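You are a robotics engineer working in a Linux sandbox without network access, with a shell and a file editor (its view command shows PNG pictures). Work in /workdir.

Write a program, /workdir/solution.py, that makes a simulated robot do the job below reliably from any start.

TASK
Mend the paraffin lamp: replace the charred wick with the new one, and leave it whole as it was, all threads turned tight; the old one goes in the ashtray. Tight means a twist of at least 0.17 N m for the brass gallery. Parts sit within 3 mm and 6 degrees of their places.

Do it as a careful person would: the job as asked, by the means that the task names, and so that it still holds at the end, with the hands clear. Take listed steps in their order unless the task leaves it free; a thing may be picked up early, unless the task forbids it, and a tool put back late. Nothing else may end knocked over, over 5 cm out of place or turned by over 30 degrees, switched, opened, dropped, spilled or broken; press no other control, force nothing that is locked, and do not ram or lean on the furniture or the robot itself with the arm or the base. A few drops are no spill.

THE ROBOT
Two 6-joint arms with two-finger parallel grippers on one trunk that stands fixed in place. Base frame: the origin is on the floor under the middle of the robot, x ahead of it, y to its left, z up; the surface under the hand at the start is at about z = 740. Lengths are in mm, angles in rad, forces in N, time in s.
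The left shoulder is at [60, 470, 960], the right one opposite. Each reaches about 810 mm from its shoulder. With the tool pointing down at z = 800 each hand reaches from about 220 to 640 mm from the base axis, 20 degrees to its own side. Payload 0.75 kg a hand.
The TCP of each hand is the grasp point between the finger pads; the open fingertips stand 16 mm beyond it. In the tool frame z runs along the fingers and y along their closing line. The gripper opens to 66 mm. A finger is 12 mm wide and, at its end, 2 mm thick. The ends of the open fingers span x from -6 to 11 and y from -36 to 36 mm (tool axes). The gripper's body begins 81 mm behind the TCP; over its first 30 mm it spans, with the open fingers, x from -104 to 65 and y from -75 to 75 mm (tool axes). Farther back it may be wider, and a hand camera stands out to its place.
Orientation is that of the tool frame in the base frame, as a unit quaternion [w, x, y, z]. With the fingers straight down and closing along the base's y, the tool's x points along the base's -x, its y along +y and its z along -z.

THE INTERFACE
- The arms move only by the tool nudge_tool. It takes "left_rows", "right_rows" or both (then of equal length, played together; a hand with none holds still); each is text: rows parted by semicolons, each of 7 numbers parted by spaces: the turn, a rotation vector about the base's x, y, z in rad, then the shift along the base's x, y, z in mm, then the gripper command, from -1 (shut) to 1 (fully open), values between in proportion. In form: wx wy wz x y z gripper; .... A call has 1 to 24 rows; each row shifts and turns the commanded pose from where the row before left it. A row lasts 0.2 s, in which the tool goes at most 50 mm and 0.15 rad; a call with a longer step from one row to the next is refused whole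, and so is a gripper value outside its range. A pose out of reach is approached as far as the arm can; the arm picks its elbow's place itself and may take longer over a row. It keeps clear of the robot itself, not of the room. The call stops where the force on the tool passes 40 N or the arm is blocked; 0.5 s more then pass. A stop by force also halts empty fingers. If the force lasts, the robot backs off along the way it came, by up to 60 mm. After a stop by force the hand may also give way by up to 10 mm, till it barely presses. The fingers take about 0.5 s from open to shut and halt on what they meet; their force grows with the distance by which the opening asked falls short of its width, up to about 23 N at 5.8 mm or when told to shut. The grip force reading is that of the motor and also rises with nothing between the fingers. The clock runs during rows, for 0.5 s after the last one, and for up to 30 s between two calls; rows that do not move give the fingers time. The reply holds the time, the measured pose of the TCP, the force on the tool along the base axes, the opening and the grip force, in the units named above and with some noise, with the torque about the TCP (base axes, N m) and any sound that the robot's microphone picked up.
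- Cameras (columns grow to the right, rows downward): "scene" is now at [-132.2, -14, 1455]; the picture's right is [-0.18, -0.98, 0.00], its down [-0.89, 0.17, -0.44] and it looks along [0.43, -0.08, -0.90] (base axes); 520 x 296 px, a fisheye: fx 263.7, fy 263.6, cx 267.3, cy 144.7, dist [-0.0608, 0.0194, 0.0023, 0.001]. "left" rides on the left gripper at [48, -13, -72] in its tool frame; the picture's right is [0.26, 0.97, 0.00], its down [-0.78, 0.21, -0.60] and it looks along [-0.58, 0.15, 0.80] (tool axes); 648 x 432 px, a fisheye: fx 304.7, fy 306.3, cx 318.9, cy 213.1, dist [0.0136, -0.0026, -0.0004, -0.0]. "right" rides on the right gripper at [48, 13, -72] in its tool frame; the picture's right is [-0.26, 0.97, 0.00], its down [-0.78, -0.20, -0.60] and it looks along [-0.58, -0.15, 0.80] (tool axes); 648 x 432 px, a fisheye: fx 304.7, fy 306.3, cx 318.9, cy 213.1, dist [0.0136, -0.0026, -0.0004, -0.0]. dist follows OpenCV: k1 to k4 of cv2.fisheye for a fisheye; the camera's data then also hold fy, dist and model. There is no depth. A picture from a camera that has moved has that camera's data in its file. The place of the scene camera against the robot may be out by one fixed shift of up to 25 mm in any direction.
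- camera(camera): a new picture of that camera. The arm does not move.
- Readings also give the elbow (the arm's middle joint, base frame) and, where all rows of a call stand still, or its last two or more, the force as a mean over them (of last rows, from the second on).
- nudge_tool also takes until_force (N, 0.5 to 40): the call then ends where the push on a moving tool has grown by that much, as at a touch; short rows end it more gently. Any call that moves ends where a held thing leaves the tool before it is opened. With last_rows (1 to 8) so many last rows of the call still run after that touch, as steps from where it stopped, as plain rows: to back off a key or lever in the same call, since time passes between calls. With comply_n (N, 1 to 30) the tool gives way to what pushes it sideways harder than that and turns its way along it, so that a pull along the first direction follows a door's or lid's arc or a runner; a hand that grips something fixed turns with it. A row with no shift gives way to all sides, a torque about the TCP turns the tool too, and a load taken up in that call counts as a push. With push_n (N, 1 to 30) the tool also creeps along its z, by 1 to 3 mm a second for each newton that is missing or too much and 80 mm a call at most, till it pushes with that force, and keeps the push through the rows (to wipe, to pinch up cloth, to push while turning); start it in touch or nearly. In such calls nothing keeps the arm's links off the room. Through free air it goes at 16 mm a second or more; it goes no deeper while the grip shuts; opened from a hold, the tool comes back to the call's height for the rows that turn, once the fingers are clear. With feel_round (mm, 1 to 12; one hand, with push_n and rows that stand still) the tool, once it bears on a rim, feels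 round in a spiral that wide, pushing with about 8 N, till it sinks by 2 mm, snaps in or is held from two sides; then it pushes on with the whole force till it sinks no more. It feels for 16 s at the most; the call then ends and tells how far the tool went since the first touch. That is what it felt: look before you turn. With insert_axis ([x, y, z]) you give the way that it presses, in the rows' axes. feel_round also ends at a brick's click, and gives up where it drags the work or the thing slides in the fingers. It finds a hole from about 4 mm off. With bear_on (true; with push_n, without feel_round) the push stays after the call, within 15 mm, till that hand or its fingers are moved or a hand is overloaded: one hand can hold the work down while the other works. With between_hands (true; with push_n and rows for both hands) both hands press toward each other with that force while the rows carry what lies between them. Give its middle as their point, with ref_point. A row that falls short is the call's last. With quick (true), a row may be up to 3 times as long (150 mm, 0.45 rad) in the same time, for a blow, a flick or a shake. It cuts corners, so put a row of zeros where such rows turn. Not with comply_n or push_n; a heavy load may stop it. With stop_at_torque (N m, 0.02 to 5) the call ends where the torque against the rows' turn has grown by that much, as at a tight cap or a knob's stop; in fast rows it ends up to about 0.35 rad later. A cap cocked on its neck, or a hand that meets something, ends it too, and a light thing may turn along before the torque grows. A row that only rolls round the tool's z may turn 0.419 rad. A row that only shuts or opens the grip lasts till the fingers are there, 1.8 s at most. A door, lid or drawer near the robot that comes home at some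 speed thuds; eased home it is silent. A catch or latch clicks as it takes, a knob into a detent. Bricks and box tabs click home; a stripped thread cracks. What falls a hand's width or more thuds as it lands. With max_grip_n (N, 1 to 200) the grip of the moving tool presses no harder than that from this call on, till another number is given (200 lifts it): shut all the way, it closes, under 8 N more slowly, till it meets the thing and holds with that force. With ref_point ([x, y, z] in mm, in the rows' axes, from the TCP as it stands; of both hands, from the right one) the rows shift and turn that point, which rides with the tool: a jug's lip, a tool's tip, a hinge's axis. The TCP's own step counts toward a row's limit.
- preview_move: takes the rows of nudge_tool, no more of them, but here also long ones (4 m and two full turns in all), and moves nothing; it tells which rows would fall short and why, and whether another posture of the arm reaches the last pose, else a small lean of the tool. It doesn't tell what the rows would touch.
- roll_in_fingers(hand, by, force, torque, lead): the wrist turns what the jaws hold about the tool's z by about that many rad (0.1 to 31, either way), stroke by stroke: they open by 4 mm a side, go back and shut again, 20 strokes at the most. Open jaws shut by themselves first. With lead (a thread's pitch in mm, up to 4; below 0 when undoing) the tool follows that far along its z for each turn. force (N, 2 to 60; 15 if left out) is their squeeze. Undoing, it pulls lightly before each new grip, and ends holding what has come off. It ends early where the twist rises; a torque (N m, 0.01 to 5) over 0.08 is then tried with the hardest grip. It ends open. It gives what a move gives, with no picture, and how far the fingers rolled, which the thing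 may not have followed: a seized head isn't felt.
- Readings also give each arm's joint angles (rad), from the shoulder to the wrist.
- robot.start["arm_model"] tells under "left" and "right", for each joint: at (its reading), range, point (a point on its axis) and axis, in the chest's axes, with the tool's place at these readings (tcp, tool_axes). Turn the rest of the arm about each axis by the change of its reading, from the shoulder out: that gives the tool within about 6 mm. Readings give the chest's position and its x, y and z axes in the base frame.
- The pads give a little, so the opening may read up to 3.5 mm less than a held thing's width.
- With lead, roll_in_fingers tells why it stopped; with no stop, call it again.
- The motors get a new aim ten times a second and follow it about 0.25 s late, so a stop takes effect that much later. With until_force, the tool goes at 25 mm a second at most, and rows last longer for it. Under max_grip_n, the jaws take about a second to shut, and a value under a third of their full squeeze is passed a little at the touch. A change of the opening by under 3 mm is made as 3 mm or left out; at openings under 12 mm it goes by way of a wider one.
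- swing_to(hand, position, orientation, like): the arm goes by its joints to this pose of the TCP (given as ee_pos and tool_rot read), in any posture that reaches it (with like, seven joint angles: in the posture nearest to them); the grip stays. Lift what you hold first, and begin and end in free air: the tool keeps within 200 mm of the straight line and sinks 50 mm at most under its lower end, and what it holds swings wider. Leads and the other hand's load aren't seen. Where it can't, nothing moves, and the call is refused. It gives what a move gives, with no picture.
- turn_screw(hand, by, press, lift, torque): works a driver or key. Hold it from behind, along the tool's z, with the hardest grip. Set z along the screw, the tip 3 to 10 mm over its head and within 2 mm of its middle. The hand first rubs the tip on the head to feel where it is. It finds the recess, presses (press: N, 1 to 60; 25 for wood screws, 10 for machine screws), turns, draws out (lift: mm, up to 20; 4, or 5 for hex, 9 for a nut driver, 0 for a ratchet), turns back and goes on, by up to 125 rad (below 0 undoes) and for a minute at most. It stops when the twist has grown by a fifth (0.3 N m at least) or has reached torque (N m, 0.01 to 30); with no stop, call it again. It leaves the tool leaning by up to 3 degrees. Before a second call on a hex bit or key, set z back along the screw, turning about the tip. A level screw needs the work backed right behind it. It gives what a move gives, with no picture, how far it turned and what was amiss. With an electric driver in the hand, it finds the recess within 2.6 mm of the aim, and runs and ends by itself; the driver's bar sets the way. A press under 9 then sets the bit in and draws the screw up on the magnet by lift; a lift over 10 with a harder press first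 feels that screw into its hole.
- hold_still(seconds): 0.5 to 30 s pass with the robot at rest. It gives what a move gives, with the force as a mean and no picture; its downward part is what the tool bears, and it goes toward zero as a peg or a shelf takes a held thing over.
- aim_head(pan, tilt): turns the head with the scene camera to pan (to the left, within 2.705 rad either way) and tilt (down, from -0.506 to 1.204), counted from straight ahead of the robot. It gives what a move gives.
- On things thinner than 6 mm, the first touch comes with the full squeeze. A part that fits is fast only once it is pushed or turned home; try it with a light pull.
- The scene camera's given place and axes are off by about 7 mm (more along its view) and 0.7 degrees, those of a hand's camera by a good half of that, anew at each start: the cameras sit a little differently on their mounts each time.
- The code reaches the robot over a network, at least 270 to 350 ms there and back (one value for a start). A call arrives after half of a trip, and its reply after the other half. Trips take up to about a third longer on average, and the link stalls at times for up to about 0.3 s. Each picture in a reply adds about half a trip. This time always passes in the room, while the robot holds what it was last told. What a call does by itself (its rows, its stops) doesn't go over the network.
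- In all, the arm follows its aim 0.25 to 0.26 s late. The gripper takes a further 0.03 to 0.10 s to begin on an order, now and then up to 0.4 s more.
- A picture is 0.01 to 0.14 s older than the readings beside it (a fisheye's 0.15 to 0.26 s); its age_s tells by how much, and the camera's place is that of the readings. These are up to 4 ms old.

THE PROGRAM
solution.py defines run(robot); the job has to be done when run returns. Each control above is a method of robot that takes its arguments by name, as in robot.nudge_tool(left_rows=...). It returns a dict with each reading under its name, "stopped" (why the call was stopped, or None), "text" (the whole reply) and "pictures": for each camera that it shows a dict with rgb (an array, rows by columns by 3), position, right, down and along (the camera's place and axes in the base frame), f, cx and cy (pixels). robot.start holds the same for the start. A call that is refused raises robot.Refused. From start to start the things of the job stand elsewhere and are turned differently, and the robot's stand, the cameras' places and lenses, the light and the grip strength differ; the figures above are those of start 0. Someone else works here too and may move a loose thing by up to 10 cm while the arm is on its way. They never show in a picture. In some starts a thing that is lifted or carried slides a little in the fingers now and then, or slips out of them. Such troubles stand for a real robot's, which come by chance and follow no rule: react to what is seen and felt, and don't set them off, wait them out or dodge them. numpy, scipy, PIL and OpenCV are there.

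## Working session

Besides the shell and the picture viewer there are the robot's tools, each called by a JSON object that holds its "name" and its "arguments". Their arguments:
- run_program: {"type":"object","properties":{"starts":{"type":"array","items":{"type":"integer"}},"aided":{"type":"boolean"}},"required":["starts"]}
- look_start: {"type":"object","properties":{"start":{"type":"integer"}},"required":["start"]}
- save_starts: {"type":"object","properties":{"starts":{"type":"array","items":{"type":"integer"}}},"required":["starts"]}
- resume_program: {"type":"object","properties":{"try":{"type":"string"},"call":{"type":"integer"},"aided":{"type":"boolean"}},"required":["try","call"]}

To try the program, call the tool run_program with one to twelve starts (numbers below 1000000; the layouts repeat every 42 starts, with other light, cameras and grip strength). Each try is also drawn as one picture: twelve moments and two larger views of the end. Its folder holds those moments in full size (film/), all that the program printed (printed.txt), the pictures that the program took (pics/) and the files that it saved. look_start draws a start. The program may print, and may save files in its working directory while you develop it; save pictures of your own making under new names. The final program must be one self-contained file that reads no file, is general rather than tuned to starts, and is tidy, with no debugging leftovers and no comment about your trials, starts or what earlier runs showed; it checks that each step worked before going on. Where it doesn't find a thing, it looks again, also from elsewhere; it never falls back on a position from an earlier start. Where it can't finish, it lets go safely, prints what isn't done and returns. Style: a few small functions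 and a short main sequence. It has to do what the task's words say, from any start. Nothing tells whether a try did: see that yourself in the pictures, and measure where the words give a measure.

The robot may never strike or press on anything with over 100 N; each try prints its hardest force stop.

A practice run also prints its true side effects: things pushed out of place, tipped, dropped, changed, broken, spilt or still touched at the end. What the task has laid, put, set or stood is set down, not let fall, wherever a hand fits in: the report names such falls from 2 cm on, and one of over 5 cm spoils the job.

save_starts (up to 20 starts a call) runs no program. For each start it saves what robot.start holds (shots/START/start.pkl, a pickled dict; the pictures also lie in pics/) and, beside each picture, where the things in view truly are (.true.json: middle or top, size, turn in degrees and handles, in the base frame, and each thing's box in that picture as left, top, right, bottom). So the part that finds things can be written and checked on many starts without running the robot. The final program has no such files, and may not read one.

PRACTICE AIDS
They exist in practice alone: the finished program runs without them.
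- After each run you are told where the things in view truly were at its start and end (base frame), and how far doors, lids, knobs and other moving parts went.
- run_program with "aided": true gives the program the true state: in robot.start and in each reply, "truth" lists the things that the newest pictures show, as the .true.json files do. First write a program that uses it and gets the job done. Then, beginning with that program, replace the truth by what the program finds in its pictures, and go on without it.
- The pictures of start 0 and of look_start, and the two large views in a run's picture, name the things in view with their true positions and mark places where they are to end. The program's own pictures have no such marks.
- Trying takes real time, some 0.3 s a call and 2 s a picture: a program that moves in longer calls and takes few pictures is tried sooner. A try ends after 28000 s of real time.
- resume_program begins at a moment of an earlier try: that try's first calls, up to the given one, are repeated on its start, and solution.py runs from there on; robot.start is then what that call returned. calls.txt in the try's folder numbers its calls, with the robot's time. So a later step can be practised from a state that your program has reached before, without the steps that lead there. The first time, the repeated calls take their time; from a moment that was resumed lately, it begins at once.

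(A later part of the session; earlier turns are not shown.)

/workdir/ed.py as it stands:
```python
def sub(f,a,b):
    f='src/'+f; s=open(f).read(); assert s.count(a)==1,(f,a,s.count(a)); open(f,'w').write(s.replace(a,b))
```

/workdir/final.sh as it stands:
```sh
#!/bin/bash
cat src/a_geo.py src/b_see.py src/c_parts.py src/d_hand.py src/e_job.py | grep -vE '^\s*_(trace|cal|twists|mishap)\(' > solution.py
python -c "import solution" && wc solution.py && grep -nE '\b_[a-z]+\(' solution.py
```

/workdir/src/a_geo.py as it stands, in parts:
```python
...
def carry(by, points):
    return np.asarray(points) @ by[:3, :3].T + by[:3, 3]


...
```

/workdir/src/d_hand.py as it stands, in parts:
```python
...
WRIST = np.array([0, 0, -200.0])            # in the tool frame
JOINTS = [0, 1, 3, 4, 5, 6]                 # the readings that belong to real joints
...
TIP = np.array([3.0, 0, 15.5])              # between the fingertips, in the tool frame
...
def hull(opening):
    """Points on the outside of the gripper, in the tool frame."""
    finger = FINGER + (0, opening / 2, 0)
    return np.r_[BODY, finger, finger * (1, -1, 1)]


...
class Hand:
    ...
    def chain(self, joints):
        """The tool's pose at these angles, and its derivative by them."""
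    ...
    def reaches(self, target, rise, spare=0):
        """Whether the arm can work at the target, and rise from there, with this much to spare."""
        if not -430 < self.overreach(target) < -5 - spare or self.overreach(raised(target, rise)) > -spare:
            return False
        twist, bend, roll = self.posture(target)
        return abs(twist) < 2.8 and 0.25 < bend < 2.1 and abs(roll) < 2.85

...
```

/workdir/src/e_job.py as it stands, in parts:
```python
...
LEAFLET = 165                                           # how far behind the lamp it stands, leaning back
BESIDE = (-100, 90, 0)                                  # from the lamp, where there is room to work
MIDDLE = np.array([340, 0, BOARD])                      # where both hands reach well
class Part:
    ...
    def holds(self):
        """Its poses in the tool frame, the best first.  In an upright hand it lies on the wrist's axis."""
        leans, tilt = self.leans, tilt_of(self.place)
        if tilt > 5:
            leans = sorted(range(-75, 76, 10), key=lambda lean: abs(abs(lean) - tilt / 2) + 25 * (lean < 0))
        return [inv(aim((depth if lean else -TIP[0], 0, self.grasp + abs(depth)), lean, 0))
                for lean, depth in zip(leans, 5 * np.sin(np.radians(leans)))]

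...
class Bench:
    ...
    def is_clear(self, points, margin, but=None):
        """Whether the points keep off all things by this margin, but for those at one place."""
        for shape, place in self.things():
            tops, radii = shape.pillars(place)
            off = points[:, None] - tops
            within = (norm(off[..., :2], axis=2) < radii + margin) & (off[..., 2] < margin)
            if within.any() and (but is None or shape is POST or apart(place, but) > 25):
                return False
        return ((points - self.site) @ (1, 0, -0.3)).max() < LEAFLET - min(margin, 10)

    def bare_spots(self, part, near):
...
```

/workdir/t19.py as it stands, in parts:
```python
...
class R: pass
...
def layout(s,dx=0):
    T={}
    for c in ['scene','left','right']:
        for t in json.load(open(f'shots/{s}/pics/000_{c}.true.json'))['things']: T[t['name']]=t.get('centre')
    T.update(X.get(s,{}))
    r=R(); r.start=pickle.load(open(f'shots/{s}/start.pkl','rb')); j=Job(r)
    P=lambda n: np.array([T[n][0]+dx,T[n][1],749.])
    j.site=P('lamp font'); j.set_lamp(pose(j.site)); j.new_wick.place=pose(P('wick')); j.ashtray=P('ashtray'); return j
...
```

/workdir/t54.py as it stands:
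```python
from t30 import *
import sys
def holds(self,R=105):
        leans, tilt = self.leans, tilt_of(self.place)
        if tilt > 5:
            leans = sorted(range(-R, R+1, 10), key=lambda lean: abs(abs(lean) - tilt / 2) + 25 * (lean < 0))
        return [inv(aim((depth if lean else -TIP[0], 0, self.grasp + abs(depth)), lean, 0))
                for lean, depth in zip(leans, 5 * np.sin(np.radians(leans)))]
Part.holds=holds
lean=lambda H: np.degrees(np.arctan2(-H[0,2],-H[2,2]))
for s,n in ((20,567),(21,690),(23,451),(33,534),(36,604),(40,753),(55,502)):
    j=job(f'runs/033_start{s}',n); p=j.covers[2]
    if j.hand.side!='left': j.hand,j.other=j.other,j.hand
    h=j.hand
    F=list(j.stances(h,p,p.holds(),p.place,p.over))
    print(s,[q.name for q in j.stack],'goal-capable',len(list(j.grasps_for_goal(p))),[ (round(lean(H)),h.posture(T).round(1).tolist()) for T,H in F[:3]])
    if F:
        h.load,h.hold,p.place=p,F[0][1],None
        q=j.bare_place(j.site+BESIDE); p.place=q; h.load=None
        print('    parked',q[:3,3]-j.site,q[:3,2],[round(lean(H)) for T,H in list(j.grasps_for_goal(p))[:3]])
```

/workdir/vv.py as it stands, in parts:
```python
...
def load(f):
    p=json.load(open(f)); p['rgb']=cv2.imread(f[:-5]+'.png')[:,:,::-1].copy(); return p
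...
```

```bash
cd /workdir && cat > t55.py <<'E'
from t19 import *
np.set_printoptions(precision=1,linewidth=200)
B=[b for b in pickle.load(open('bound.pkl','rb')) if b[1]==770]
T=np.array([b[4] for b in B])
def dist(v,T):
    c=(T[:,:3,:3]@v[:3])+T[:,:3,3]
    return np.hypot((c[:,0]-v[3]).clip(0),(c[:,2]-v[4]).clip(0))-v[5]
res=lambda v: dist(v,T)
rng=np.random.default_rng(0); R=[]
for k in range(60):
    f=least_squares(res,[0,0,-rng.uniform(10,200),rng.uniform(100,200),rng.uniform(700,850),rng.uniform(30,120)],loss='soft_l1',f_scale=3,bounds=([-80,-30,-260,0,600,10],[80,30,-5,260,950,200])); R.append((f.cost,f.x))
R.sort(key=lambda r:r[0])
for c,x in R[:40:8]: print('%.0f'%c,x)
print(res(R[0][1]))
h=layout(0).hand
Q=[[1.17,0.27,1.95,0.06,0.98,0.01],[1.41,0.95,1.03,-0.79,0.76,1.28],[1.28,0.46,1.63,-0.04,1.02,0.04],[1.31,0.46,1.93,-1.15,0.55,-1.2],[1.15,0.5,1.98,-1.59,0.26,-1.23],[1.147,0.6,1.986,-1.93,0.272,-0.885],[1.2,0.14,2.13,-0.07,0.82,-0.01],[1.17,0.51,1.9,-1.15,0.36,-1.47]]
P=np.array([h.chain(np.array(q))[0] for q in Q]); print(dist(R[0][1],P))
for p in P: print(carry(p,TIP),carry(p,WRIST),p[:3,2]*57,p[:3,0]*57)
E
python t55.py; grep -n "" runs/033_start42/trace.txt | grep -E "^\S+\s+\[(22[5-9]|23[0-9])\]" | cut -c1-230 | head -40
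```

```text
10 [  3.3  -1.2  -5.  232.4 628.7 161.5]
10 [  3.3  -1.2  -5.  232.4 628.7 161.5]
10 [  3.3  -1.2  -5.  232.4 628.7 161.5]
10 [  3.3  -1.2  -5.  232.4 628.7 161.5]
10 [  3.3  -1.2  -5.  232.4 628.7 161.5]
[-0.9 -0.9  0.4  0.6 -0.7 -0.1  0.3  1.7  0.4  0.4  0.4 -0.8  0.4  0.2  0.7  0.4  0.5  0.4 -0.6  0.3 -0.  -0.3  0.4  0.6 -1.4  0.4  0.5 -0.9 -1.   0.6  0.7 -1.4  0.4 -0.8 -0.5  0.8  0.5 -1.4]
[67.8 32.9 68.7 49.7 38.4  0.9 71.1 44.5]
[190.8 133.5 837.4] [ 206.7  123.7 1052.1] [ -3.9   1.9 -56.8] [-24.5  51.4   3.4]
[ 267.1 -158.9  806.9] [148.4 -76.5 966.8] [ 31.9 -22.1 -41.8] [-34.3  23.9 -38.8]
[196.2  40.2 838.4] [ 188.    42.  1053.8] [  2.4  -1.2 -56.9] [-17.4  54.2  -1.9]
[286.   29.2 819.7] [160.8  92.  983.5] [ 32.5 -16.4 -43.8] [ 42.4 -12.3  36.1]
[320.1  26.6 796.6] [215.3 122.9 958.4] [ 27.3 -25.1 -43.3] [ 32.1 -29.1  37.1]
[318.   31.9 755.7] [214.9 126.7 919.4] [ 26.8 -24.6 -43.8] [ 32.2 -29.8  36.4]
[193.1 158.4 840.9] [ 179.6  162.3 1055.9] [  3.8  -1.8 -56.8] [-17.6  54.2  -2.9]
[324.9  26.1 800.8] [215.6 103.  969.8] [ 28.4 -20.  -45.2] [ 39.7 -21.8  34.6]
300:   [225] !! nudge_tool stopped=None ["left hand out of reach, approached as far as the arm can: row 1 (row 1: the arm would meet the robot's body; short by 6.0 mm and 0.035 rad)"]
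301:      [225] lower [  64.1 -113.7    4.1] 0.0 [-0.8, 0.5, -0.2]
302:   [226] !! nudge_tool stopped=None ["left hand out of reach, approached as far as the arm can: row 1 (row 1: the arm would meet the robot's body; short by 4.0 mm and 0.017 rad)"]
303:      [226] lower [  64.1 -113.7    4.1] 0.0 [-0.7, 0.5, 1.2]
304:   [227] !! nudge_tool stopped=None ["left hand out of reach, approached as far as the arm can: row 1 (row 1: the arm would meet the robot's body; short by 4.0 mm and 0.017 rad)"]
305:      [227] lower [  64.1 -113.7    4.1] 2.4 [-0.4, -0.1, 0.7]
306:   [228] !! nudge_tool stopped=None ["left hand out of reach, approached as far as the arm can: row 1 (row 1: the arm would meet the robot's body; short by 4.0 mm and 0.017 rad)"]
307:      [228] lower [  64.1 -113.7    4.1] 4.9 [0.2, -0.4, 0.7]
308:   [229] !! nudge_tool stopped=None ["left hand out of reach, approached as far as the arm can: row 1 (row 1: the arm would meet the robot's body; short by 4.0 mm and 0.017 rad)"]
309:      [229] lower [  64.1 -113.7    4.1] 7.3 [0.4, 1.2, 1.3]
310:   [231] lower -> 4.1 foot [363.   32.1 758.3] z [ 29.8 -21.8 -43.8] j6 -0.911 w 23.6 F [-0.1, 0.0, -2.1] T [-0.05, -0.05, 0.06]
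311:      [232] truth wick [352.0, 44.0, 762.0] yaw 53.0 tilt 90 foot 744.0
312:   [234] !! nudge_tool stopped=None ["left hand out of reach, approached as far as the arm can: row 1 (row 1: the arm would meet the robot's body; short by 6.0 mm and 0.0 rad)"]
313:   [234] SCATTER new wick to [277.7 130.3 749. ] bearing 217
314:   [235] !! nudge_tool stopped=None ["left hand out of reach, approached as far as the arm can: row 1 (row 1: the arm would meet the robot's body; short by 17.0 mm and 0.017 rad)"]
315:   [236] !! nudge_tool stopped=None ["left hand out of reach, approached as far as the arm can: row 1 (row 1: the arm would meet the robot's body; short by 2.0 mm and 0.105 rad)"]
316:   [237] !! nudge_tool stopped=None ["left hand out of reach, approached as far as the arm can: row 5 (row 5: the arm would meet the robot's body; short by 2.0 mm and 0.052 rad)"]
317:   [238] !! nudge_tool stopped=None ["left hand out of reach, approached as far as the arm can: row 1 (row 1: the arm would meet the robot's body; short by 2.0 mm and 0.105 rad)"]
318:   [239] !! nudge_tool stopped=None ["left hand out of reach, approached as far as the arm can: row 1 (row 1: the arm would meet the robot's body; short by 7.0 mm and 0.017 rad)"]
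```

```bash
cd /workdir && ls runs/033_start42 runs/033_start42/film; cat x8.py | head -30; grep -l "preview_move" *.py
```

```text
runs/033_start42:
calls.txt
film
film.png
log.pkl
pics
printed.txt
shots.pkl
solution.py
states.pkl
trace.txt
views.pkl

runs/033_start42/film:
00_0s.png
01_56s.png
02_93s.png
03_154s.png
04_219s.png
05_345s.png
06_473s.png
07_664s.png
08_725s.png
09_817s.png
10_913s.png
11_1021s.png

def _instead(j):
    try: j.recover(j.covers[2])
    except Trouble as t: print(t); raise SystemExit
```

View /workdir/runs/033_start42/film/06_473s.png

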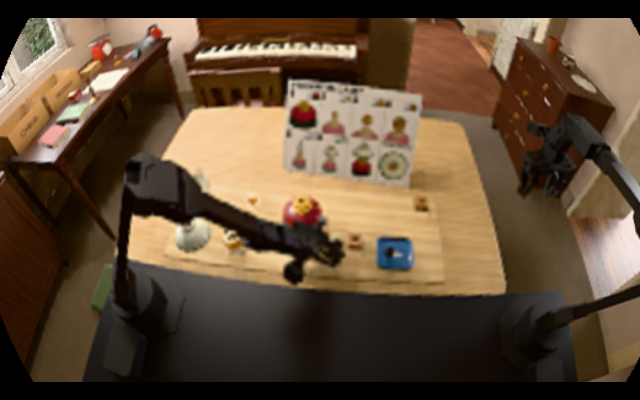

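```bash
cd /workdir && tail -40 runs/034_start0/solution.py
```

```text
def calibrate(hand, shape, lamp):
    """Work out the hand's joint offsets and camera mount from several looks at the lamp, which has
    this shape and stands at about this place; gives its true place."""
    shots = []
    for back, height, lean, turn in ((130, 240, 0, 0.6), (130, 240, 0, 0), (130, 235, 5, -0.7),
                                     (180, 170, 15, 0)):
        hand.glide(hand.outlook(lamp[:3, 3], back, height, lean, turn * np.sign(hand.points[1, 1])))
        shots.append((hand.picture(), hand.joints, hand.tool))
    fingers = sight_fingers(hand, [shot[0] for shot in shots])
    hand.mount = inv(fingers[0])
    sightings = [(joints, *seen) for picture, joints, tool in shots
                 if (seen := sight_landmark(hand.view(picture, tool), shape, lamp))]
    if len(sightings) < 3:
        raise Trouble(f"the {hand.side} hand doesn't see the lamp well enough")
    start = np.r_[hand.offsets, step_between(MOUNTS[hand.side], hand.mount), lamp[:3, 3]]
    best = least_squares(misfit, start, x_scale="jac", loss="soft_l1", f_scale=2,
                         args=(hand, fingers, sightings))
    _cal(hand, best, len(sightings))
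    if best.cost > 25:
        raise Trouble(f"the {hand.side} hand's sightings of the lamp don't agree")
    hand.offsets, hand.mount, hand.calibrated = best.x[:6], moved(MOUNTS[hand.side], best.x[6:12]), True
    return pose(best.x[12:])


import pickle
def run(robot):
    h=Hand(robot,'left'); o=Hand(robot,'right'); o.anchor(); h.anchor(); rest(o); rest(h); out=[]
    for y in (-150,-50,50,150,250,350):
      for z in (770,870,970):
        for lean,turn in ((0,0),(25,0),(45,0),(45,.8),(25,1.2),(0,1.5),(0,-1.5),(-25,0)):
            p=np.array([400,y,z]) if y>0 else np.array([330,y,z]); A=aim(p,lean,h.bearing(p)+turn)
            mid=aim((400,200,900),0,-.6)
            steps=[step_between(h.command,mid),step_between(mid,A)]+[np.array([-15,0,0,0,0,0.])]*20
            rows=';'.join(' '.join(f'{v:.5f}' for v in (*s[3:],*s[:3],1)) for s in steps)
            try: t=robot.preview_move(left_rows=rows)['text']
            except robot.Refused as e: t='REF '+str(e)
            out.append((y,z,lean,turn,A,t))
    pickle.dump(out,open('probe.pkl','wb')); print(out[50][-1][:900])
```

```bash
cd /workdir && cat > t55.py <<'E'
from t19 import *
np.set_printoptions(precision=0,linewidth=200)
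B=[b for b in pickle.load(open('bound.pkl','rb')) if b[1]==770]
T=np.array([b[4] for b in B]); H=hull(66)
def dist(v,T,H=H):
    c=np.einsum('nij,kj->nki',T[:,:3,:3],H)+T[:,None,:3,3]
    a,b=c[...,0]-v[0],c[...,2]-v[1]
    return (np.hypot(a.clip(0),b.clip(0))+np.maximum(a,b).clip(None,0)).min(1)-v[2]
res=lambda v: dist(v,T)
rng=np.random.default_rng(0); R=[]
for k in range(60):
    f=least_squares(res,[rng.uniform(100,200),rng.uniform(700,900),rng.uniform(0,50)],loss='soft_l1',f_scale=3,bounds=([0,600,0],[260,950,200])); R.append((f.cost,f.x))
R.sort(key=lambda r:r[0])
for c,x in R[:40:8]: print('%.0f'%c,x)
print(res(R[0][1]))
h=layout(0).hand
Q=[[1.17,0.27,1.95,0.06,0.98,0.01],[1.41,0.95,1.03,-0.79,0.76,1.28],[1.28,0.46,1.63,-0.04,1.02,0.04],[1.31,0.46,1.93,-1.15,0.55,-1.2],[1.15,0.5,1.98,-1.59,0.26,-1.23],[1.147,0.6,1.986,-1.93,0.272,-0.885],[1.2,0.14,2.13,-0.07,0.82,-0.01],[1.17,0.51,1.9,-1.15,0.36,-1.47]]
P=np.array([h.chain(np.array(q))[0] for q in Q]); print(dist(R[0][1],P))
# all measured poses of runs, not blocked
import glob
D=[]
for run in sorted(glob.glob('runs/033_start*')):
    L=pickle.load(open(run+'/log.pkl','rb'))
    for a,k,r in L[1:]:
        if 'left_joint angles' in r and a=='nudge_tool' and 'left_rows' in k:
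            t=h.chain(np.array(r['left_joint angles'])[JOINTS])[0]
            D.append((dist(R[0][1],t[None],hull(r['left_grip_width']))[0],"robot's body" in r['text']))
D=np.array(D)
for lo in range(-20,80,5): m=(D[:,0]>=lo)&(D[:,0]<lo+5); print(lo,int(m.sum()),int(D[m,1].sum()))
E
python t55.py
```

```text
33 [246. 600. 168.]
290 [173. 826.   0.]
311 [186. 812.   0.]
354 [194. 804.   0.]
392 [148. 823.  23.]
[-1. -3. -0.  1. -1. -3.  0. -0.  1.  1.  1. -1. -2.  2. -1.  1.  1.  1. -1. -2.  2. -1.  1.  1. -0.  1. -1. -0. -1.  1.  1. -0.  1. -2. -1.  1.  1. -0.]
[67. 34. 68. 51. 31. -9. 70. 40.]
-20 8 0
-15 62 0
-10 78 19
-5 45 4
0 91 36
5 89 7
10 123 0
15 129 0
20 152 0
25 136 5
30 163 10
35 242 71
40 267 86
45 222 87
50 96 4
55 94 0
60 95 0
65 111 4
70 87 0
75 72 0
```

```bash
cd /workdir && cat > t55.py <<'E'
from t19 import *
from scipy.optimize import differential_evolution as de
np.set_printoptions(precision=0,linewidth=200)
B=[b for b in pickle.load(open('bound.pkl','rb')) if b[1]==770]
T=np.array([b[4] for b in B])
def gap(C,X,Z,m):
    b=(C[...,2]-Z).clip(0); lim=np.where(b<m,X+np.sqrt((m*m-b*b).clip(0)),-100); return (C[...,0]-lim).min(1)
def pts(T,H): return np.einsum('nij,kj->nki',T[:,:3,:3],H)+T[:,None,:3,3]
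for name,H in (('open',hull(66)),('shut',hull(0))):
    C=pts(T,H); r=de(lambda v:np.abs(gap(C,*v)).mean(),[(50,260),(700,900),(1,100)],seed=0,tol=1e-3); print(name,r.fun,r.x,gap(C,*r.x))
f=lambda v,T=T:gap(pts(T,np.array([v[3:6]])),*v[:3])
r=de(lambda v:np.abs(f(v)).mean(),[(50,260),(700,900),(1,150),(-80,80),(-30,30),(-250,20)],seed=0,tol=1e-3); print('sphere',r.fun,r.x,f(r.x))
f=lambda v,T=T:np.minimum(gap(pts(T,np.array([[v[3],0,v[4]]])),*v[:3]),gap(pts(T,np.array([[v[5],0,v[6]]])),v[0],v[1],v[7]))
for s in range(3):
  r=de(lambda v:np.abs(f(v)).mean(),[(50,260),(700,900),(1,150),(-80,80),(-250,20),(-80,80),(-250,20),(1,150)],seed=s,tol=1e-3); print('2 spheres',r.fun,r.x,f(r.x))
E
python t55.py
```

```text
open 4.662412926593388 [171. 833.   1.] [  1.   3. -17.  -0.   2.   4. -18.   9.   1.   2.  -1.   0.   1. -16.  -0.   1.   1.  -1.  -3.  -4. -16.  -7.   0.   0.  -0.   0.   1. -23. -11.  -0.  -0.   0.   3. -21.   0.   0.  -2.   4.]
shut 10.5872863932983 [127. 829.  37.] [ -3.  11.  -9.  24.  -3.  12. -10.   9.  -6. -23.  15.  -5.   9.  -8.  -0.   3. -16.   8.  -3.   3.  -8.  -7.   9. -10.  30.   1.   2. -15. -10.  17.   0.  26.  -7. -13.  -4.  28.  14.  23.]
sphere 4.534930652622215 [132. 811. 110.  -1.  -3. -60.] [ -0.  14.   1.   4.   0.  15.  -0.   7.  -9.  -8.   2.  -3.  11.  -1.   3.   0.  -2.  -1.  -4.   7.  -2.  -2.   4.   0.   0.  -6.   3.  -4.  -6.   8.   2.  -4. -13.  -0.   2.  11.  -0. -10.]
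2 spheres 4.507603567018427 [110. 778. 145.  -4. -58.  80. -70.  68.] [  2.  14.   1.   6.   3.  15.   0.   1.  -9. -11.   5.  -0.  11.  -2.  -0.  -1.  -4.   1.  -1.   8.  -3.  -2.   2.  -2.  -0.  -3.   6.  -6.  -7.   5.   1.  -5. -11.  -3.   0.   7.   0. -11.]
2 spheres 4.509139364809476 [110. 779. 145.  -4. -58.  80. -68.  68.] [  2.  14.   1.   6.   3.  15.   0.   1.  -9. -11.   5.  -0.  11.  -2.  -0.  -1.  -4.   1.  -1.   8.  -3.  -2.   2.  -2.   0.  -3.   6.  -6.  -7.   5.   1.  -5. -11.  -3.   0.   7.  -0. -11.]
2 spheres 4.50847266041692 [107. 778.  71.  80. -69.  -4. -58. 148.] [  2.  14.   1.   6.   3.  15.  -0.   2.  -9. -11.   5.  -0.  11.  -2.  -0.  -1.  -4.   1.  -1.   8.  -3.  -2.   2.  -2.   0.  -3.   6.  -6.  -7.   5.   1.  -5. -11.  -3.   0.   7.  -0. -11.]
```

```bash
cd /workdir && cp -r src old/src_034 && python t19.py 0 > /tmp/reach_before.txt; python - <<'E'
from ed import sub
sub('e_job.py','range(-75, 76, 10)','range(-115, 116, 10)')
sub('e_job.py','''BESIDE = (-100, 90, 0) ''','''DECK = np.array([190, 850])                             # the robot's own deck ends at this x and z
BESIDE = (-100, 90, 0) ''')
sub('e_job.py','''        return ((points - self.site) @ (1, 0, -0.3)).max() < LEAFLET - min(margin, 10)
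''','''        if (points[:, ::2] < DECK + min(margin, 20)).all(1).any():
            return False
        return ((points - self.site) @ (1, 0, -0.3)).max() < LEAFLET - min(margin, 10)
''')
E
python t19.py 0 > /tmp/reach_after.txt; diff <(sed 's/ [0-9.]*s$//' /tmp/reach_before.txt) <(sed 's/ [0-9.]*s$//' /tmp/reach_after.txt) | cut -c1-200; python t19.py -6 | grep FAIL | cut -c1-200;  python t19.py 6 | grep FAIL | cut -c1-200
```

```text
4c4
< 3 [370.  30.] [ -78. -101.] [  25. -182.] char 35/0.0 char 35/0.0 char 35/0.0
---
> 3 [370.  30.] [ -78. -101.] [  25. -182.] shad 15/-0.4 char 35/0.0 char 35/0.0 char 35/0.0 shad 15/-0.4
6c6
< 5 [420. 130.] [-151. -174.] [ -90. -260.] char 25/0.0 char 25/0.0 char 25/0.0
---
> 5 [420. 130.] [-151. -174.] [ -90. -260.] char 25/0.0 char 25/0.0 char 25/0.0 new  15/-0.5
13c13
< 12 [420. 130.] [-137. -159.] [ -90. -260.] char 25/0.0 char 25/0.0 char 25/0.0
---
> 12 [420. 130.] [-137. -159.] [ -90. -260.] char 25/0.0 char 25/0.0 char 25/0.0 new  15/-0.3
19,20c19,20
< 18 [420. 230.] [-143. -140.] [ -90. -260.] 
< 19 [370. 130.] [ -22. -117.] [ -57. -241.] new  15/-0.8
---
> 18 [420. 230.] [-143. -140.] [ -90. -260.] new  15/-0.5
> 19 [370. 130.] [ -22. -117.] [ -57. -241.] shad 15/-0.8 new  15/-0.8 shad 15/-0.8
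28c28
< 27 [420. 230.] [-139. -178.] [ -90. -260.] 
---
> 27 [420. 230.] [-139. -178.] [ -90. -260.] new  15/-0.4
32c32
< 31 [370.  30.] [-92. -53.] [ -40. -230.] char 45/-0.3 char 45/0.0 char 45/0.0
---
> 31 [370.  30.] [-92. -53.] [ -40. -230.] shad 15/-0.4 char 45/-0.3 char 45/0.0 char 45/0.0 new  15/-0.8 shad 15/-0.4
35c35
< 34 [370.  80.] [   5. -132.] [ -40. -243.] char 35/-0.1 char 35/0.0 char 35/0.0
---
> 34 [370.  80.] [   5. -132.] [ -40. -243.] shad 15/0.3 char 35/-0.1 char 35/0.0 char 35/0.0 shad 15/0.3
39c39
< 38 [370. 180.] [  20. -105.] [ -45. -229.] new  15/0.2
---
> 38 [370. 180.] [  20. -105.] [ -45. -229.] shad 15/0.7 new  15/0.2 shad 15/0.7
```

```bash
cd /workdir && python - <<'E'
from ed import sub
sub('e_job.py','[190, 850]','[185, 843]')
E
python t19.py 0 > /tmp/reach_after.txt; diff <(sed 's/ [0-9.]*s$//' /tmp/reach_before.txt) <(sed 's/ [0-9.]*s$//' /tmp/reach_after.txt) | grep '^>' | cut -c1-200; sed -i 's/^Part.holds=holds//' t54.py; python t54.py | cut -c1-200; grep -n -B3 -A40 "stuck" runs/033_start40/trace.txt | grep -v " lower \[" | cut -c1-200 | head -60
```

```text
20 ['new wick', 'cone', 'gallery'] goal-capable 0 [(105, [0.1, 0.7, -0.0]), (105, [-0.1, 0.7, 0.1]), (115, [0.1, 0.4, -0.1])]
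    parked [-137.62   50.25   32.4 ] [ 0.68  0.72 -0.13] [55, 55, -45]
21 ['new wick', 'cone', 'gallery'] goal-capable 0 [(115, [-0.0, 0.5, -0.2]), (115, [0.2, 0.6, -0.3]), (115, [-0.0, 0.5, -0.2])]
    parked [-137.49   50.13   32.4 ] [ 0.68  0.72 -0.13] [55, 55, -45]
23 ['new wick', 'cone', 'gallery'] goal-capable 0 [(95, [-0.1, 0.9, 0.1]), (95, [0.0, 0.9, -0.1]), (105, [-0.1, 0.6, 0.1])]
    parked [-134.19   47.26   32.4 ] [ 0.62  0.77 -0.13] [55, -45, -45]
33 ['new wick', 'cone', 'gallery'] goal-capable 0 [(85, [0.1, 1.3, 0.1]), (85, [0.1, 1.3, 0.1]), (85, [-0.0, 1.3, 0.1])]
    parked [-137.91   50.53   32.4 ] [ 0.69  0.72 -0.13] [55, 55, -45]
36 ['new wick', 'cone', 'gallery'] goal-capable 0 [(85, [-0.0, 1.3, -0.1]), (85, [0.1, 1.3, -0.2]), (85, [-0.0, 1.3, -0.1])]
    parked [-134.58   47.58   32.4 ] [ 0.63  0.77 -0.13] [55, -45, -45]
40 ['new wick', 'cone', 'gallery'] goal-capable 0 [(115, [-0.3, 0.6, 0.9]), (115, [-0.3, 0.6, 0.9]), (115, [-0.4, 0.7, 0.9])]
    parked [-151.2    45.04   32.4 ] [ 0.57  0.81 -0.13] [-45, -45, -55]
55 ['new wick', 'cone', 'gallery'] goal-capable 0 [(95, [0.1, 1.2, 0.7]), (105, [-0.1, 0.9, 0.8]), (105, [-0.1, 1.0, 0.8])]
    parked [-138.17   50.78   32.4 ] [ 0.69  0.71 -0.13] [55, 55, -45]
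608-      [409] truth lamp font [470.0, 180.0, 795.0] yaw -89.0 tilt 0 foot 749.0
609-   [409] !! nudge_tool stopped=None ['the left tool went since the first touch: [-0.7, 1.0, -0.1]']
610-   [409] feel_in foot [470.1 180.5 823.3] z [ 30.5 -34.1 -34.5] j6 -2.688 w 23.0 F [7.8, 0.4, 3.5] T [-0.14, -0.23, 0.11]
611:the new wick stuck 4 mm over its seat
612-      [410] truth wick [444.0, 167.0, 882.0] yaw -72.0 tilt 9 foot 859.0
613-      [410] truth lamp font [468.0, 185.0, 795.0] yaw -84.0 tilt 0 foot 749.0
614-   [410] recover foot [443.9 169.7 861.3] z [ 27.  -34.2 -37.2] j6 -2.086 w 23.2 F [0.0, -0.5, -2.3] T [-0.08, -0.02, -0.1]
615-      [411] truth wick [468.0, 178.0, 875.0] yaw -61.0 tilt 2 foot 854.0
616-   [411] travel foot [466.9 177.9 855.2] z [ 31.1 -34.  -34.1] j6 -2.290 w 23.2 F [1.6, 0.1, -0.6] T [-0.1, -0.02, -0.05]
617-      [412] truth wick [468.0, 179.0, 875.0] yaw -61.0 tilt 2 foot 854.0
618-   [412] fit WICK at [468.1 177.  854.9] d=[ 1.2 -0.9 -0.3] tilt 1.8 sup 0.62/0.00 n 237 (0.2s)
619-   [412] sight_load foot [468.1 177.  854.9] z [ 31.1 -34.  -34.1] j6 -2.290 w 23.2 F [1.6, 0.1, -0.6] T [-0.1, -0.02, -0.05]
620-      hold [26.9  0.9 28. ] [-45.   -1.3 -35.5] change [ 1.5  0.3 -0.4] 1.3
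621-   [412] fit FONT at [465.2 185.7 749.3] d=[-2.1  5.3  1.1] tilt 0.4 sup 0.77/0.00 n 272 (0.5s)
622-      [413] truth wick [467.0, 189.0, 873.0] yaw -60.0 tilt 1 foot 852.0
623-   [413] travel foot [465.9 187.8 851.7] z [ 30.5 -32.8 -35.7] j6 -2.164 w 23.2 F [1.3, -0.5, -0.5] T [0.05, 0.04, -0.04]
624-   [414] fit WICK at [465.  188.4 851.4] d=[-0.9  0.6 -0.3] tilt 5.7 sup 0.52/0.00 n 211 (0.2s)
625-   [414] sight_load foot [465.  188.4 851.4] z [ 30.5 -32.8 -35.7] j6 -2.164 w 23.2 F [1.3, -0.5, -0.5] T [0.05, 0.04, -0.04]
626-      hold [27.8  0.7 27.4] [-48.    0.  -31.2] change [-1.  -0.2 -0.3] 5.4
627-   [414] fit FONT at [465.3 185.9 748.3] d=[ 0.   0.2 -1. ] tilt 0.3 sup 0.72/0.00 n 308 (0.5s)
628-the left hand can't get at [465. 186. 852.]
629-      [415] truth wick [355.0, 165.0, 900.0] yaw -31.0 tilt 69 foot 877.0
630-      [416] truth wick [341.0, 201.0, 789.0] yaw 9.0 tilt 67 foot 767.0
631-   [416] travel foot [325.2 188.1 782.8] z [-12.1 -12.2 -54.7] j6 1.150 w 23.0 F [-2.3, 1.6, -1.3] T [-0.09, -0.12, 0.0]
632-   [417] fit WICK at [326.5 188.4 781. ] d=[ 1.2  0.3 -1.8] tilt 66.2 sup 0.67/0.00 n 236 (0.2s)
633-   [417] sight_load foot [326.5 188.4 781. ] z [-12.1 -12.2 -54.7] j6 1.150 w 23.0 F [-2.3, 1.6, -1.3] T [-0.09, -0.12, 0.0]
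634-      hold [26.2 -0.  28.8] [-43.1   0.2 -37.8] change [ 2.  -0.7  0.6] 8.3
635-      [418] truth wick [342.0, 199.0, 787.0] yaw -8.0 tilt 77 foot 768.0
636-   [418] travel foot [326.6 184.5 782.4] z [-17.5 -19.8 -50.9] j6 0.944 w 23.0 F [-4.0, 1.6, 0.1] T [0.05, -0.17, -0.01]
637-the left hand can't get at [326. 186. 756.]
638-      [419] truth wick [338.0, 81.0, 899.0] yaw -61.0 tilt 48 foot 875.0
639-      [420] truth wick [343.0, 80.0, 793.0] yaw -83.0 tilt 3 foot 771.0
640-   [420] travel foot [340.7  80.  773.4] z [ 16.2 -39.1 -38.7] j6 -2.592 w 23.0 F [-0.5, -0.5, -0.4] T [0.19, -0.06, -0.01]
641-      [421] truth wick [343.0, 80.0, 793.0] yaw -83.0 tilt 2 foot 772.0
642-   [421] fit WICK at [341.2  80.  773.4] d=[ 0.5 -0.  -0. ] tilt 0.9 sup 0.62/0.00 n 237 (0.2s)
643-   [421] sight_load foot [341.2  80.  773.4] z [ 16.2 -39.1 -38.7] j6 -2.592 w 23.0 F [-0.5, -0.5, -0.4] T [0.19, -0.06, -0.01]
644-      hold [26.1  0.5 29. ] [-42.8  -0.4 -38. ] change [ 0.2  0.5 -0. ] 0.7
645-   [421] travel foot [341.2  80.  773.4] z [ 16.2 -39.1 -38.7] j6 -2.592 w 23.0 F [-0.5, -0.5, -0.4] T [0.19, -0.06, -0.01]
646-      [422] truth wick [343.0, 80.0, 785.0] yaw -83.0 tilt 3 foot 764.0
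648-      [423] truth wick [343.0, 80.0, 778.0] yaw -83.0 tilt 2 foot 757.0
650-      [424] truth wick [342.0, 81.0, 772.0] yaw -83.0 tilt 2 foot 751.0
```

```bash
cd /workdir && awk 'NR>555 && NR<612' runs/033_start40/trace.txt | cut -c1-170; python - <<'E'
import pickle,numpy as np
L=pickle.load(open('/workdir/runs/033_start40/log.pkl','rb'))
for a,k,r in L[1:]:
    if 388<=r['n']<=414 and 'left_joint angles' in r: print(r['n'],a,r['left_joint angles'])
E
```

```text
      [385] lower [-0.1  0.   0.9] 0.0 [-0.3, 0.6, 3.8]
      [386] lower [-1.2  0.2 -1.2] 0.0 [-3.6, 1.7, 4.5]
   [387] lower -> -1.2 foot [371.6 274.  756.2] z [-11.4 -17.2 -53.4] j6 0.990 w 42.1 F [-3.6, 0.2, 1.4] T [0.08, 0.13, -0.03]
   [387] straddle foot [371.6 274.  756.2] z [-11.4 -17.2 -53.4] j6 0.990 w 42.1 F [-3.6, 0.2, 1.4] T [0.08, 0.13, -0.03]
      [388] truth wick [369.0, 268.0, 761.0] yaw 10.0 tilt 75 foot 740.0
   [388] shut_on foot [371.5 274.3 756.1] z [-11.4 -17.2 -53.5] j6 0.990 w 23.0 F [-4.3, 1.4, -0.4] T [-0.1, 0.09, 0.0]
      [389] truth wick [373.0, 267.0, 792.0] yaw 10.0 tilt 75 foot 772.0
      [390] truth wick [437.0, 156.0, 901.0] yaw -45.0 tilt 45 foot 877.0
      [391] truth wick [468.0, 181.0, 873.0] yaw -57.0 tilt 1 foot 853.0
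   [391] travel foot [466.8 179.2 852.2] z [ 33.9 -31.2 -34.1] j6 -2.559 w 23.0 F [-2.7, 0.9, -1.3] T [-0.14, -0.06, -0.03]
   [392] fit WICK at [465.6 180.6 853.8] d=[-1.2  1.4  1.6] tilt 1.2 sup 0.48/0.42 n 246 (0.2s)
   [392] sight_load foot [465.6 180.6 853.8] z [ 33.9 -31.2 -34.1] j6 -2.559 w 23.0 F [-2.7, 0.9, -1.3] T [-0.14, -0.06, -0.03]
      hold [27.8  0.2 25.6] [-45.4  -0.5 -35. ] change [-1.8  0.2  1.5] 2.7
   [392] fit FONT at [467.7 179.1 749.6] d=[-0.3  0.3  0. ] tilt 0.4 sup 0.69/0.00 n 312 (0.5s)
      [393] truth wick [470.0, 180.0, 872.0] yaw -61.0 tilt 2 foot 851.0
   [393] travel foot [467.7 180.4 851.2] z [ 30.6 -33.4 -35.1] j6 -2.220 w 23.0 F [0.9, 1.0, -1.0] T [-0.07, 0.04, -0.06]
      [394] truth wick [471.0, 180.0, 872.0] yaw -61.0 tilt 2 foot 851.0
   [394] fit WICK at [468.6 179.9 850.8] d=[ 1.  -0.4 -0.4] tilt 0.8 sup 0.58/0.00 n 221 (0.2s)
   [394] sight_load foot [468.6 179.9 850.8] z [ 30.6 -33.4 -35.1] j6 -2.220 w 23.0 F [0.9, 1.0, -1.0] T [-0.07, 0.04, -0.06]
      hold [27.5  0.6 26.6] [-45.7  -1.1 -34.5] change [ 1.   0.4 -0.4] 0.8
   [394] fit FONT at [467.4 180.3 748.2] d=[-0.4  1.2 -1.3] tilt 0.4 sup 0.72/0.00 n 307 (0.5s)
      [395] truth wick [472.0, 179.0, 869.0] yaw -62.0 tilt 1 foot 848.0
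      [395] lower [ 3.8 -0.7 29.7] 0.0 [2.1, -0.7, 3.6]
      [396] truth wick [470.0, 180.0, 866.0] yaw -63.0 tilt 3 foot 844.0
      [396] lower [ 1.6 -0.8 26.4] 0.0 [1.0, -1.6, 2.8]
      [397] truth wick [468.0, 180.0, 863.0] yaw -64.0 tilt 4 foot 841.0
      [397] lower [ 0.4 -0.3 23.2] 0.0 [0.8, -1.4, 3.9]
      [398] truth wick [469.0, 179.0, 858.0] yaw -64.0 tilt 3 foot 837.0
      [398] lower [ 1.3 -0.5 18.9] 0.0 [1.9, -2.1, 5.4]
      [399] truth wick [469.0, 179.0, 853.0] yaw -65.0 tilt 4 foot 831.0
      [399] lower [ 1.3 -0.3 13.5] 0.0 [2.3, -1.8, 4.0]
      [400] truth wick [469.0, 179.0, 847.0] yaw -66.0 tilt 5 foot 825.0
      [400] lower [1.6 0.2 7.4] 0.0 [4.2, -2.1, 5.9]
      [401] truth wick [469.0, 179.0, 846.0] yaw -67.0 tilt 5 foot 824.0
      [401] lower [ 1.4 -0.4  6.3] 0.0 [0.9, -1.9, 3.5]
      [402] truth wick [469.0, 179.0, 844.0] yaw -68.0 tilt 6 foot 821.0
      [402] lower [1.7 0.  4.1] 0.0 [3.7, -2.2, 5.1]
      [403] truth wick [469.0, 179.0, 844.0] yaw -68.0 tilt 7 foot 821.0
      [403] lower [ 1.8 -0.3  4.6] 2.3 [4.7, -3.8, 3.0]
      [404] truth wick [469.0, 179.0, 843.0] yaw -69.0 tilt 8 foot 821.0
      [404] truth brass gallery [374.0, 364.0, 767.0] yaw -15.0 tilt 0 foot 749.0
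      [404] truth lamp font [470.0, 180.0, 795.0] yaw -90.0 tilt 0 foot 749.0
      [404] lower [2.3 0.4 3.9] 3.8 [4.4, -2.9, 6.2]
      [405] truth wick [469.0, 179.0, 843.0] yaw -70.0 tilt 8 foot 821.0
      [405] lower [2.2 0.2 3.6] 5.3 [3.1, -0.1, 8.7]
      [406] truth wick [469.0, 179.0, 843.0] yaw -70.0 tilt 9 foot 820.0
      [406] truth opal shade [379.0, 506.0, 779.0] yaw -49.0 tilt 0 foot 749.0
      [407] truth wick [469.0, 179.0, 843.0] yaw -71.0 tilt 9 foot 820.0
   [407] lower -> 3.6 foot [469.2 180.8 822.3] z [ 28.4 -34.6 -35.8] j6 -2.532 w 23.0 F [4.7, -0.7, 2.8] T [-0.21, -0.13, -0.07]
      [408] truth wick [469.0, 179.0, 842.0] yaw -70.0 tilt 9 foot 820.0
      [409] truth wick [469.0, 179.0, 842.0] yaw -68.0 tilt 9 foot 820.0
      [409] truth opal shade [379.0, 505.0, 779.0] yaw -49.0 tilt 0 foot 749.0
      [409] truth lamp font [470.0, 180.0, 795.0] yaw -89.0 tilt 0 foot 749.0
   [409] !! nudge_tool stopped=None ['the left tool went since the first touch: [-0.7, 1.0, -0.1]']
   [409] feel_in foot [470.1 180.5 823.3] z [ 30.5 -34.1 -34.5] j6 -2.688 w 23.0 F [7.8, 0.4, 3.5] T [-0.14, -0.23, 0.11]
the new wick stuck 4 mm over its seat
388 nudge_tool [0.326, 0.496, 0.0, 1.995, 0.55, 0.803, 0.99]
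389 nudge_tool [0.326, 0.421, 0.0, 1.979, 0.513, 0.876, 1.045]
390 nudge_tool [0.445, 0.237, 0.0, 2.068, 1.546, 0.515, -0.88]
391 nudge_tool [0.538, 0.258, 0.0, 2.157, 2.536, 0.239, -2.559]
393 nudge_tool [0.497, 0.276, 0.0, 2.121, 2.128, 0.274, -2.22]
395 nudge_tool [0.497, 0.286, 0.0, 2.121, 2.19, 0.283, -2.307]
396 nudge_tool [0.499, 0.29, 0.0, 2.122, 2.161, 0.283, -2.311]
397 nudge_tool [0.499, 0.295, 0.0, 2.122, 2.138, 0.284, -2.318]
398 nudge_tool [0.497, 0.309, 0.0, 2.124, 2.19, 0.298, -2.374]
399 nudge_tool [0.497, 0.323, 0.0, 2.126, 2.225, 0.307, -2.431]
400 nudge_tool [0.497, 0.339, 0.0, 2.128, 2.267, 0.316, -2.492]
401 nudge_tool [0.492, 0.344, 0.0, 2.126, 2.236, 0.33, -2.489]
402 nudge_tool [0.494, 0.349, 0.0, 2.126, 2.25, 0.328, -2.524]
403 nudge_tool [0.492, 0.349, 0.0, 2.124, 2.229, 0.332, -2.519]
404 nudge_tool [0.49, 0.351, 0.0, 2.124, 2.224, 0.335, -2.538]
405 nudge_tool [0.487, 0.353, 0.0, 2.124, 2.211, 0.344, -2.548]
406 nudge_tool [0.487, 0.353, 0.0, 2.124, 2.206, 0.344, -2.548]
407 nudge_tool [0.487, 0.353, 0.0, 2.121, 2.185, 0.339, -2.532]
408 nudge_tool [0.489, 0.356, 0.0, 2.124, 2.234, 0.346, -2.578]
409 nudge_tool [0.501, 0.351, 0.0, 2.143, 2.377, 0.346, -2.688]
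410 nudge_tool [0.55, 0.215, 0.0, 2.136, 1.782, 0.246, -2.086]
411 nudge_tool [0.501, 0.265, 0.0, 2.136, 2.203, 0.29, -2.29]
413 nudge_tool [0.485, 0.253, 0.0, 2.142, 2.073, 0.267, -2.164]
```

```bash
cd /workdir && cat t38.py; nproc
```

```text
from t19 import *
import collections
rng=np.random.default_rng(0); C=collections.Counter(); t0=time.time()
OP=float(sys.argv[1]) if len(sys.argv)>1 else 42
for s in range(42):
    j=layout(s)
    for p in j.covers: p.place=pose(j.site+p.spot)
    j.stack=[]; j.screwed=False; j.old_wick.place=j.ashtray_floor(); p=j.new_wick; start=p.place[:3,3].copy(); p.opening=OP
    for k in range(6):
        # slide from the start till something is hit
        a=rng.uniform(0,6.3); d=rng.uniform(55,100); b=a+rng.choice([0,np.pi])+rng.normal()*.6
        def free(pl):
            ax=carry(pl,[(0,0,z) for z in (2,10,21,29,40)]); r=np.array([7.6,7.6,12.4,12.4,6.4])
            q=np.abs(ax[:,:2]-j.site[:2]-(-60,-150))-20
            return (norm(q.clip(0),axis=1)>r).all() and (norm(ax[:,:2]-j.ashtray[:2],axis=1)>53+r).all() and (norm(ax[:,:2]-j.site[:2],axis=1)>56+r).all()
        pl=None
        for dd in np.arange(10,d,2):
            c=WICK.laid(start+dd*np.array([np.cos(a),np.sin(a),0]),76,b)
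            if not free(c) or not j.on_board(c[None,:3,3])[0]: break
            pl=c
        if pl is None: continue
        p.place=pl; r=''
        def can(f,*a):
            try: f(*a); return True
            except OutOfReach: return False
        H=j.hand,j.other
        for j.hand,j.other in (H,H[::-1]):
            if can(j.grasp,p): r=j.hand.side+(' direct' if any(j.grasps_for_goal(p)) else ' relay'); break
            hp=p.heap()
            if can(j.grasp,hp):
                r=j.hand.side+' pinch'; j.hand.hold=j.grasp(hp)[1]; j.hand.load=hp; q=j.bare_place(eval(sys.argv[2]) if len(sys.argv)>2 else MIDDLE); j.hand.load=None
                j.hand,j.other=H
                p.place=WICK.laid(q[:3,3],76,rng.uniform(0,6.3)); C['then '+('none' if not can(j.grasp,p) else 'direct' if any(j.grasps_for_goal(p)) else 'relay')]+=1; p.place=pl
                break
        j.hand,j.other=H
        C[r or 'none']+=1
        if not r: print(s,(p.middle()[:2,3]-j.site[:2]).round(),round(np.degrees(b)%360),'ash',apart(p.middle(),pose(j.ashtray)).round(),'font',apart(p.middle(),j.lamp).round(),'block',norm(p.middle()[:2,3]-j.site[:2]-(-60,-150)).round())
print(C,time.time()-t0)
2
```

```bash
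cd /workdir && (python t38.py 42 "j.site+BESIDE" | tail -8 > /tmp/a.txt &) ; mkdir -p /tmp/w && cp -r src t19.py t38.py /tmp/w/ && ln -sfn /workdir/shots /tmp/w/shots && cd /tmp/w && sed -i 's/0.25 < bend < 2.1/0.42 < bend < 2.1/' src/d_hand.py && python t38.py 42 "j.site+BESIDE" | tail -8; sleep 20; cat /tmp/a.txt; python t19.py 0 > /tmp/reach_b.txt;  diff <(sed 's/ [0-9.]*s$//' /tmp/reach_before.txt) <(sed 's/ [0-9.]*s$//' /tmp/reach_b.txt) | grep '^>' | cut -c1-200
```

```text
4 [78. 25.] 11 ash 308.0 font 82.0 block 223.0
4 [150.  -4.] 3 ash 330.0 font 150.0 block 256.0
28 [ 75. -22.] 198 ash 289.0 font 78.0 block 185.0
28 [ 80. -12.] 328 ash 301.0 font 81.0 block 197.0
31 [-182.  -15.] 202 ash 258.0 font 183.0 block 182.0
37 [  91. -101.] 12 ash 205.0 font 136.0 block 158.0
37 [  95. -107.] 31 ash 204.0 font 143.0 block 161.0
Counter({'left direct': 77, 'left relay': 76, 'left pinch': 47, 'then direct': 30, 'then relay': 26, 'right pinch': 9, 'right direct': 8, 'none': 7, 'right relay': 4}) 110.11380791664124
4 [78. 25.] 11 ash 308.0 font 82.0 block 223.0
4 [150.  -4.] 3 ash 330.0 font 150.0 block 256.0
28 [ 75. -22.] 198 ash 289.0 font 78.0 block 185.0
28 [ 80. -12.] 328 ash 301.0 font 81.0 block 197.0
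31 [-182.  -15.] 202 ash 258.0 font 183.0 block 182.0
37 [ 72. -96.] 20 ash 195.0 font 120.0 block 142.0
Counter({'left direct': 81, 'left relay': 73, 'left pinch': 45, 'then direct': 35, 'then relay': 19, 'right pinch': 9, 'right direct': 8, 'none': 6, 'right relay': 6}) 105.60356140136719
> 0 [420. 130.] [-120.  -48.] [ -90. -260.] shad 15/-0.6 char 25/0.0 char 25/0.0 char 25/0.0 shad 15/-0.6
> 2 [420. 130.] [-111.  -69.] [ -46. -244.] shad 15/-0.6 char 25/0.0 char 25/-0.0 char 25/-0.0 shad 15/-0.6
> 3 [370.  30.] [ -78. -101.] [  25. -182.] shad 15/-0.7 char 35/-0.3 char 35/0.0 char 35/0.0 shad 15/-0.7
> 4 [470.  80.] [96. 23.] [ -84. -237.] shad 15/-0.4 char 35/-0.2 char 35/0.0 char 35/0.0 new  25/-0.7 new  25/0.0 gall 8/0.0 gall 8/0.0 shad 15/-0.4
> 5 [420. 130.] [-151. -174.] [ -90. -260.] shad 15/-0.6 char 25/0.0 char 25/0.0 char 25/0.0 shad 15/-0.6
> 6 [470. 180.] [  21. -164.] [ -97. -236.] shad 15/-0.4 shad 15/-0.4
> 7 [470.  80.] [  27. -119.] [-128. -214.] shad 15/-0.4 char 25/0.0 char 25/0.0 char 25/0.0 new  25/0.1 new  25/0.0 gall 8/0.0 gall 8/0.0 shad 15/-0.4
> 8 [420. 230.] [  16. -125.] [ -90. -260.] shad 15/-0.6 shad 15/-0.6
> 9 [420. 180.] [-129. -141.] [ -90. -260.] shad 15/-0.6 shad 15/-0.6
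> 10 [470. 130.] [-132. -121.] [ -90. -260.] shad 15/-0.4 char 25/0.0 char 25/0.0 char 25/0.0 shad 15/-0.4
> 11 [420. 130.] [-102.   10.] [  14. -217.] shad 15/-0.6 char 25/0.0 char 25/0.0 char 25/0.0 shad 15/-0.6
> 12 [420. 130.] [-137. -159.] [ -90. -260.] shad 15/-0.6 char 25/0.0 char 25/0.0 char 25/0.0 shad 15/-0.6
> 13 [470.  80.] [ -12. -109.] [ -46. -242.] shad 15/-0.4 char 35/-0.2 char 35/0.0 char 35/0.0 gall 8/0.0 gall 8/0.0 shad 25/-0.7 shad 25/0.0
> 14 [470. 180.] [-129. -100.] [ -94. -224.] shad 15/-0.4 shad 15/-0.4
> 15 [420. 130.] [-107. -123.] [ -90. -260.] shad 15/-0.6 char 25/0.0 char 25/0.0 char 25/0.0 shad 15/-0.6
> 16 [470.  80.] [  33. -131.] [-120. -207.] shad 15/-0.4 char 25/0.0 char 25/0.0 char 25/0.0 new  35/0.5 new  35/0.0 gall 8/0.0 gall 8/0.0 shad 25/-0.7 shad 25/0.0
> 17 [420. 180.] [ -62. -102.] [ -90. -260.] shad 15/-0.6 shad 15/-0.6
> 18 [420. 230.] [-143. -140.] [ -90. -260.] shad 15/-0.6 shad 15/-0.6
> 19 [370. 130.] [ -22. -117.] [ -57. -241.] shad 15/-0.7 new  15/-0.8 shad 15/-0.7
> 20 [420. 130.] [-96.  12.] [ -90. -260.] shad 15/-0.6 char 25/0.0 char 25/0.0 char 25/0.0 shad 15/-0.6
> 21 [420. 130.] [ -12. -154.] [ -90. -260.] shad 15/-0.6 char 25/0.0 char 25/0.0 char 25/0.0 new  15/0.3 shad 15/-0.6
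> 23 [420. 180.] [-109.  -92.] [ -90. -260.] shad 15/-0.6 shad 15/-0.6
> 24 [420. 130.] [-132. -174.] [ -34. -246.] shad 15/-0.6 char 25/0.0 char 25/0.0 char 25/0.0 shad 15/-0.6
> 25 [420. 130.] [ -63. -103.] [ -90. -260.] shad 15/-0.6 char 25/0.0 char 25/0.0 char 25/0.0 shad 15/-0.6
> 26 [420.  30.] [-96. -34.] [  20. -191.] shad 15/-0.6 char 45/-0.5 char 45/0.0 char 45/0.2 gall 8/0.0 gall 8/0.0 shad 25/-0.7 shad 25/0.0
> 27 [420. 230.] [-139. -178.] [ -90. -260.] shad 15/-0.6 shad 15/-0.6
> 28 [420.  30.] [ 96. -27.] [ -90. -260.] shad 15/-0.6 char 45/-0.5 char 45/0.0 char 45/0.0 new  35/-0.9 new  35/0.0 gall 8/0.0 gall 8/0.0 shad 25/-0.7 shad 25/0.0
> 29 [470.  80.] [  24. -131.] [-124. -226.] shad 15/-0.4 char 25/0.0 char 25/0.0 char 25/0.0 new  35/0.5 new  35/0.0 gall 8/-0.0 gall 8/-0.0 shad 15/-0.4
> 30 [470. 180.] [  -3. -102.] [ -90. -260.] shad 15/-0.4 new  15/0.7 shad 15/-0.4
> 31 [370.  30.] [-92. -53.] [ -40. -230.] shad 15/-0.7 char 45/-0.5 char 45/-0.2 char 45/-0.3 shad 15/-0.7
> 32 [420.  80.] [ -25. -178.] [ -90. -260.] shad 15/-0.6 char 35/-0.4 char 35/0.0 char 35/0.0 new  25/0.0 new  25/0.0 shad 15/-0.6
> 33 [470.  80.] [-150. -144.] [ -90. -260.] shad 15/-0.4 char 45/-0.5 char 45/-0.1 char 45/-0.5 gall 8/0.0 gall 8/0.0 shad 25/-0.7 shad 25/0.0
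> 34 [370.  80.] [   5. -132.] [ -40. -243.] shad 15/-0.7 char 35/-0.4 char 35/0.0 char 35/0.0 shad 15/-0.7
> 35 [470.  80.] [-141.  -88.] [  20. -184.] shad 15/-0.4 char 45/-0.5 char 45/-0.2 char 45/0.3 gall 8/-0.0 gall 8/0.0 shad 25/-0.7 shad 25/0.0
> 36 [470. 130.] [   2. -150.] [-112. -229.] shad 15/-0.4 shad 15/-0.4
> 37 [520. 130.] [  11. -109.] [ -55. -245.] char 35/-0.2 char 35/0.0 char 35/0.0 new  25/0.7 new  25/0.0 gall 8/0.0 gall 8/0.0 chim 20/0.0 chim 20/0.0 shad 25/-0.6 shad 25/0.0
> 38 [370. 180.] [  20. -105.] [ -45. -229.] shad 15/-0.7 new  15/0.2 shad 15/-0.7
> 39 [470. 130.] [-106. -104.] [ -26. -227.] shad 15/-0.4 char 35/-0.4 char 35/0.0 char 35/0.0 shad 15/-0.4
> 40 [470. 180.] [ -88. -115.] [-128. -203.] shad 15/-0.4 shad 15/-0.4
> 41 [420. 230.] [ -50. -105.] [ -90. -260.] shad 15/-0.6 new  15/-0.4 shad 15/-0.6
```

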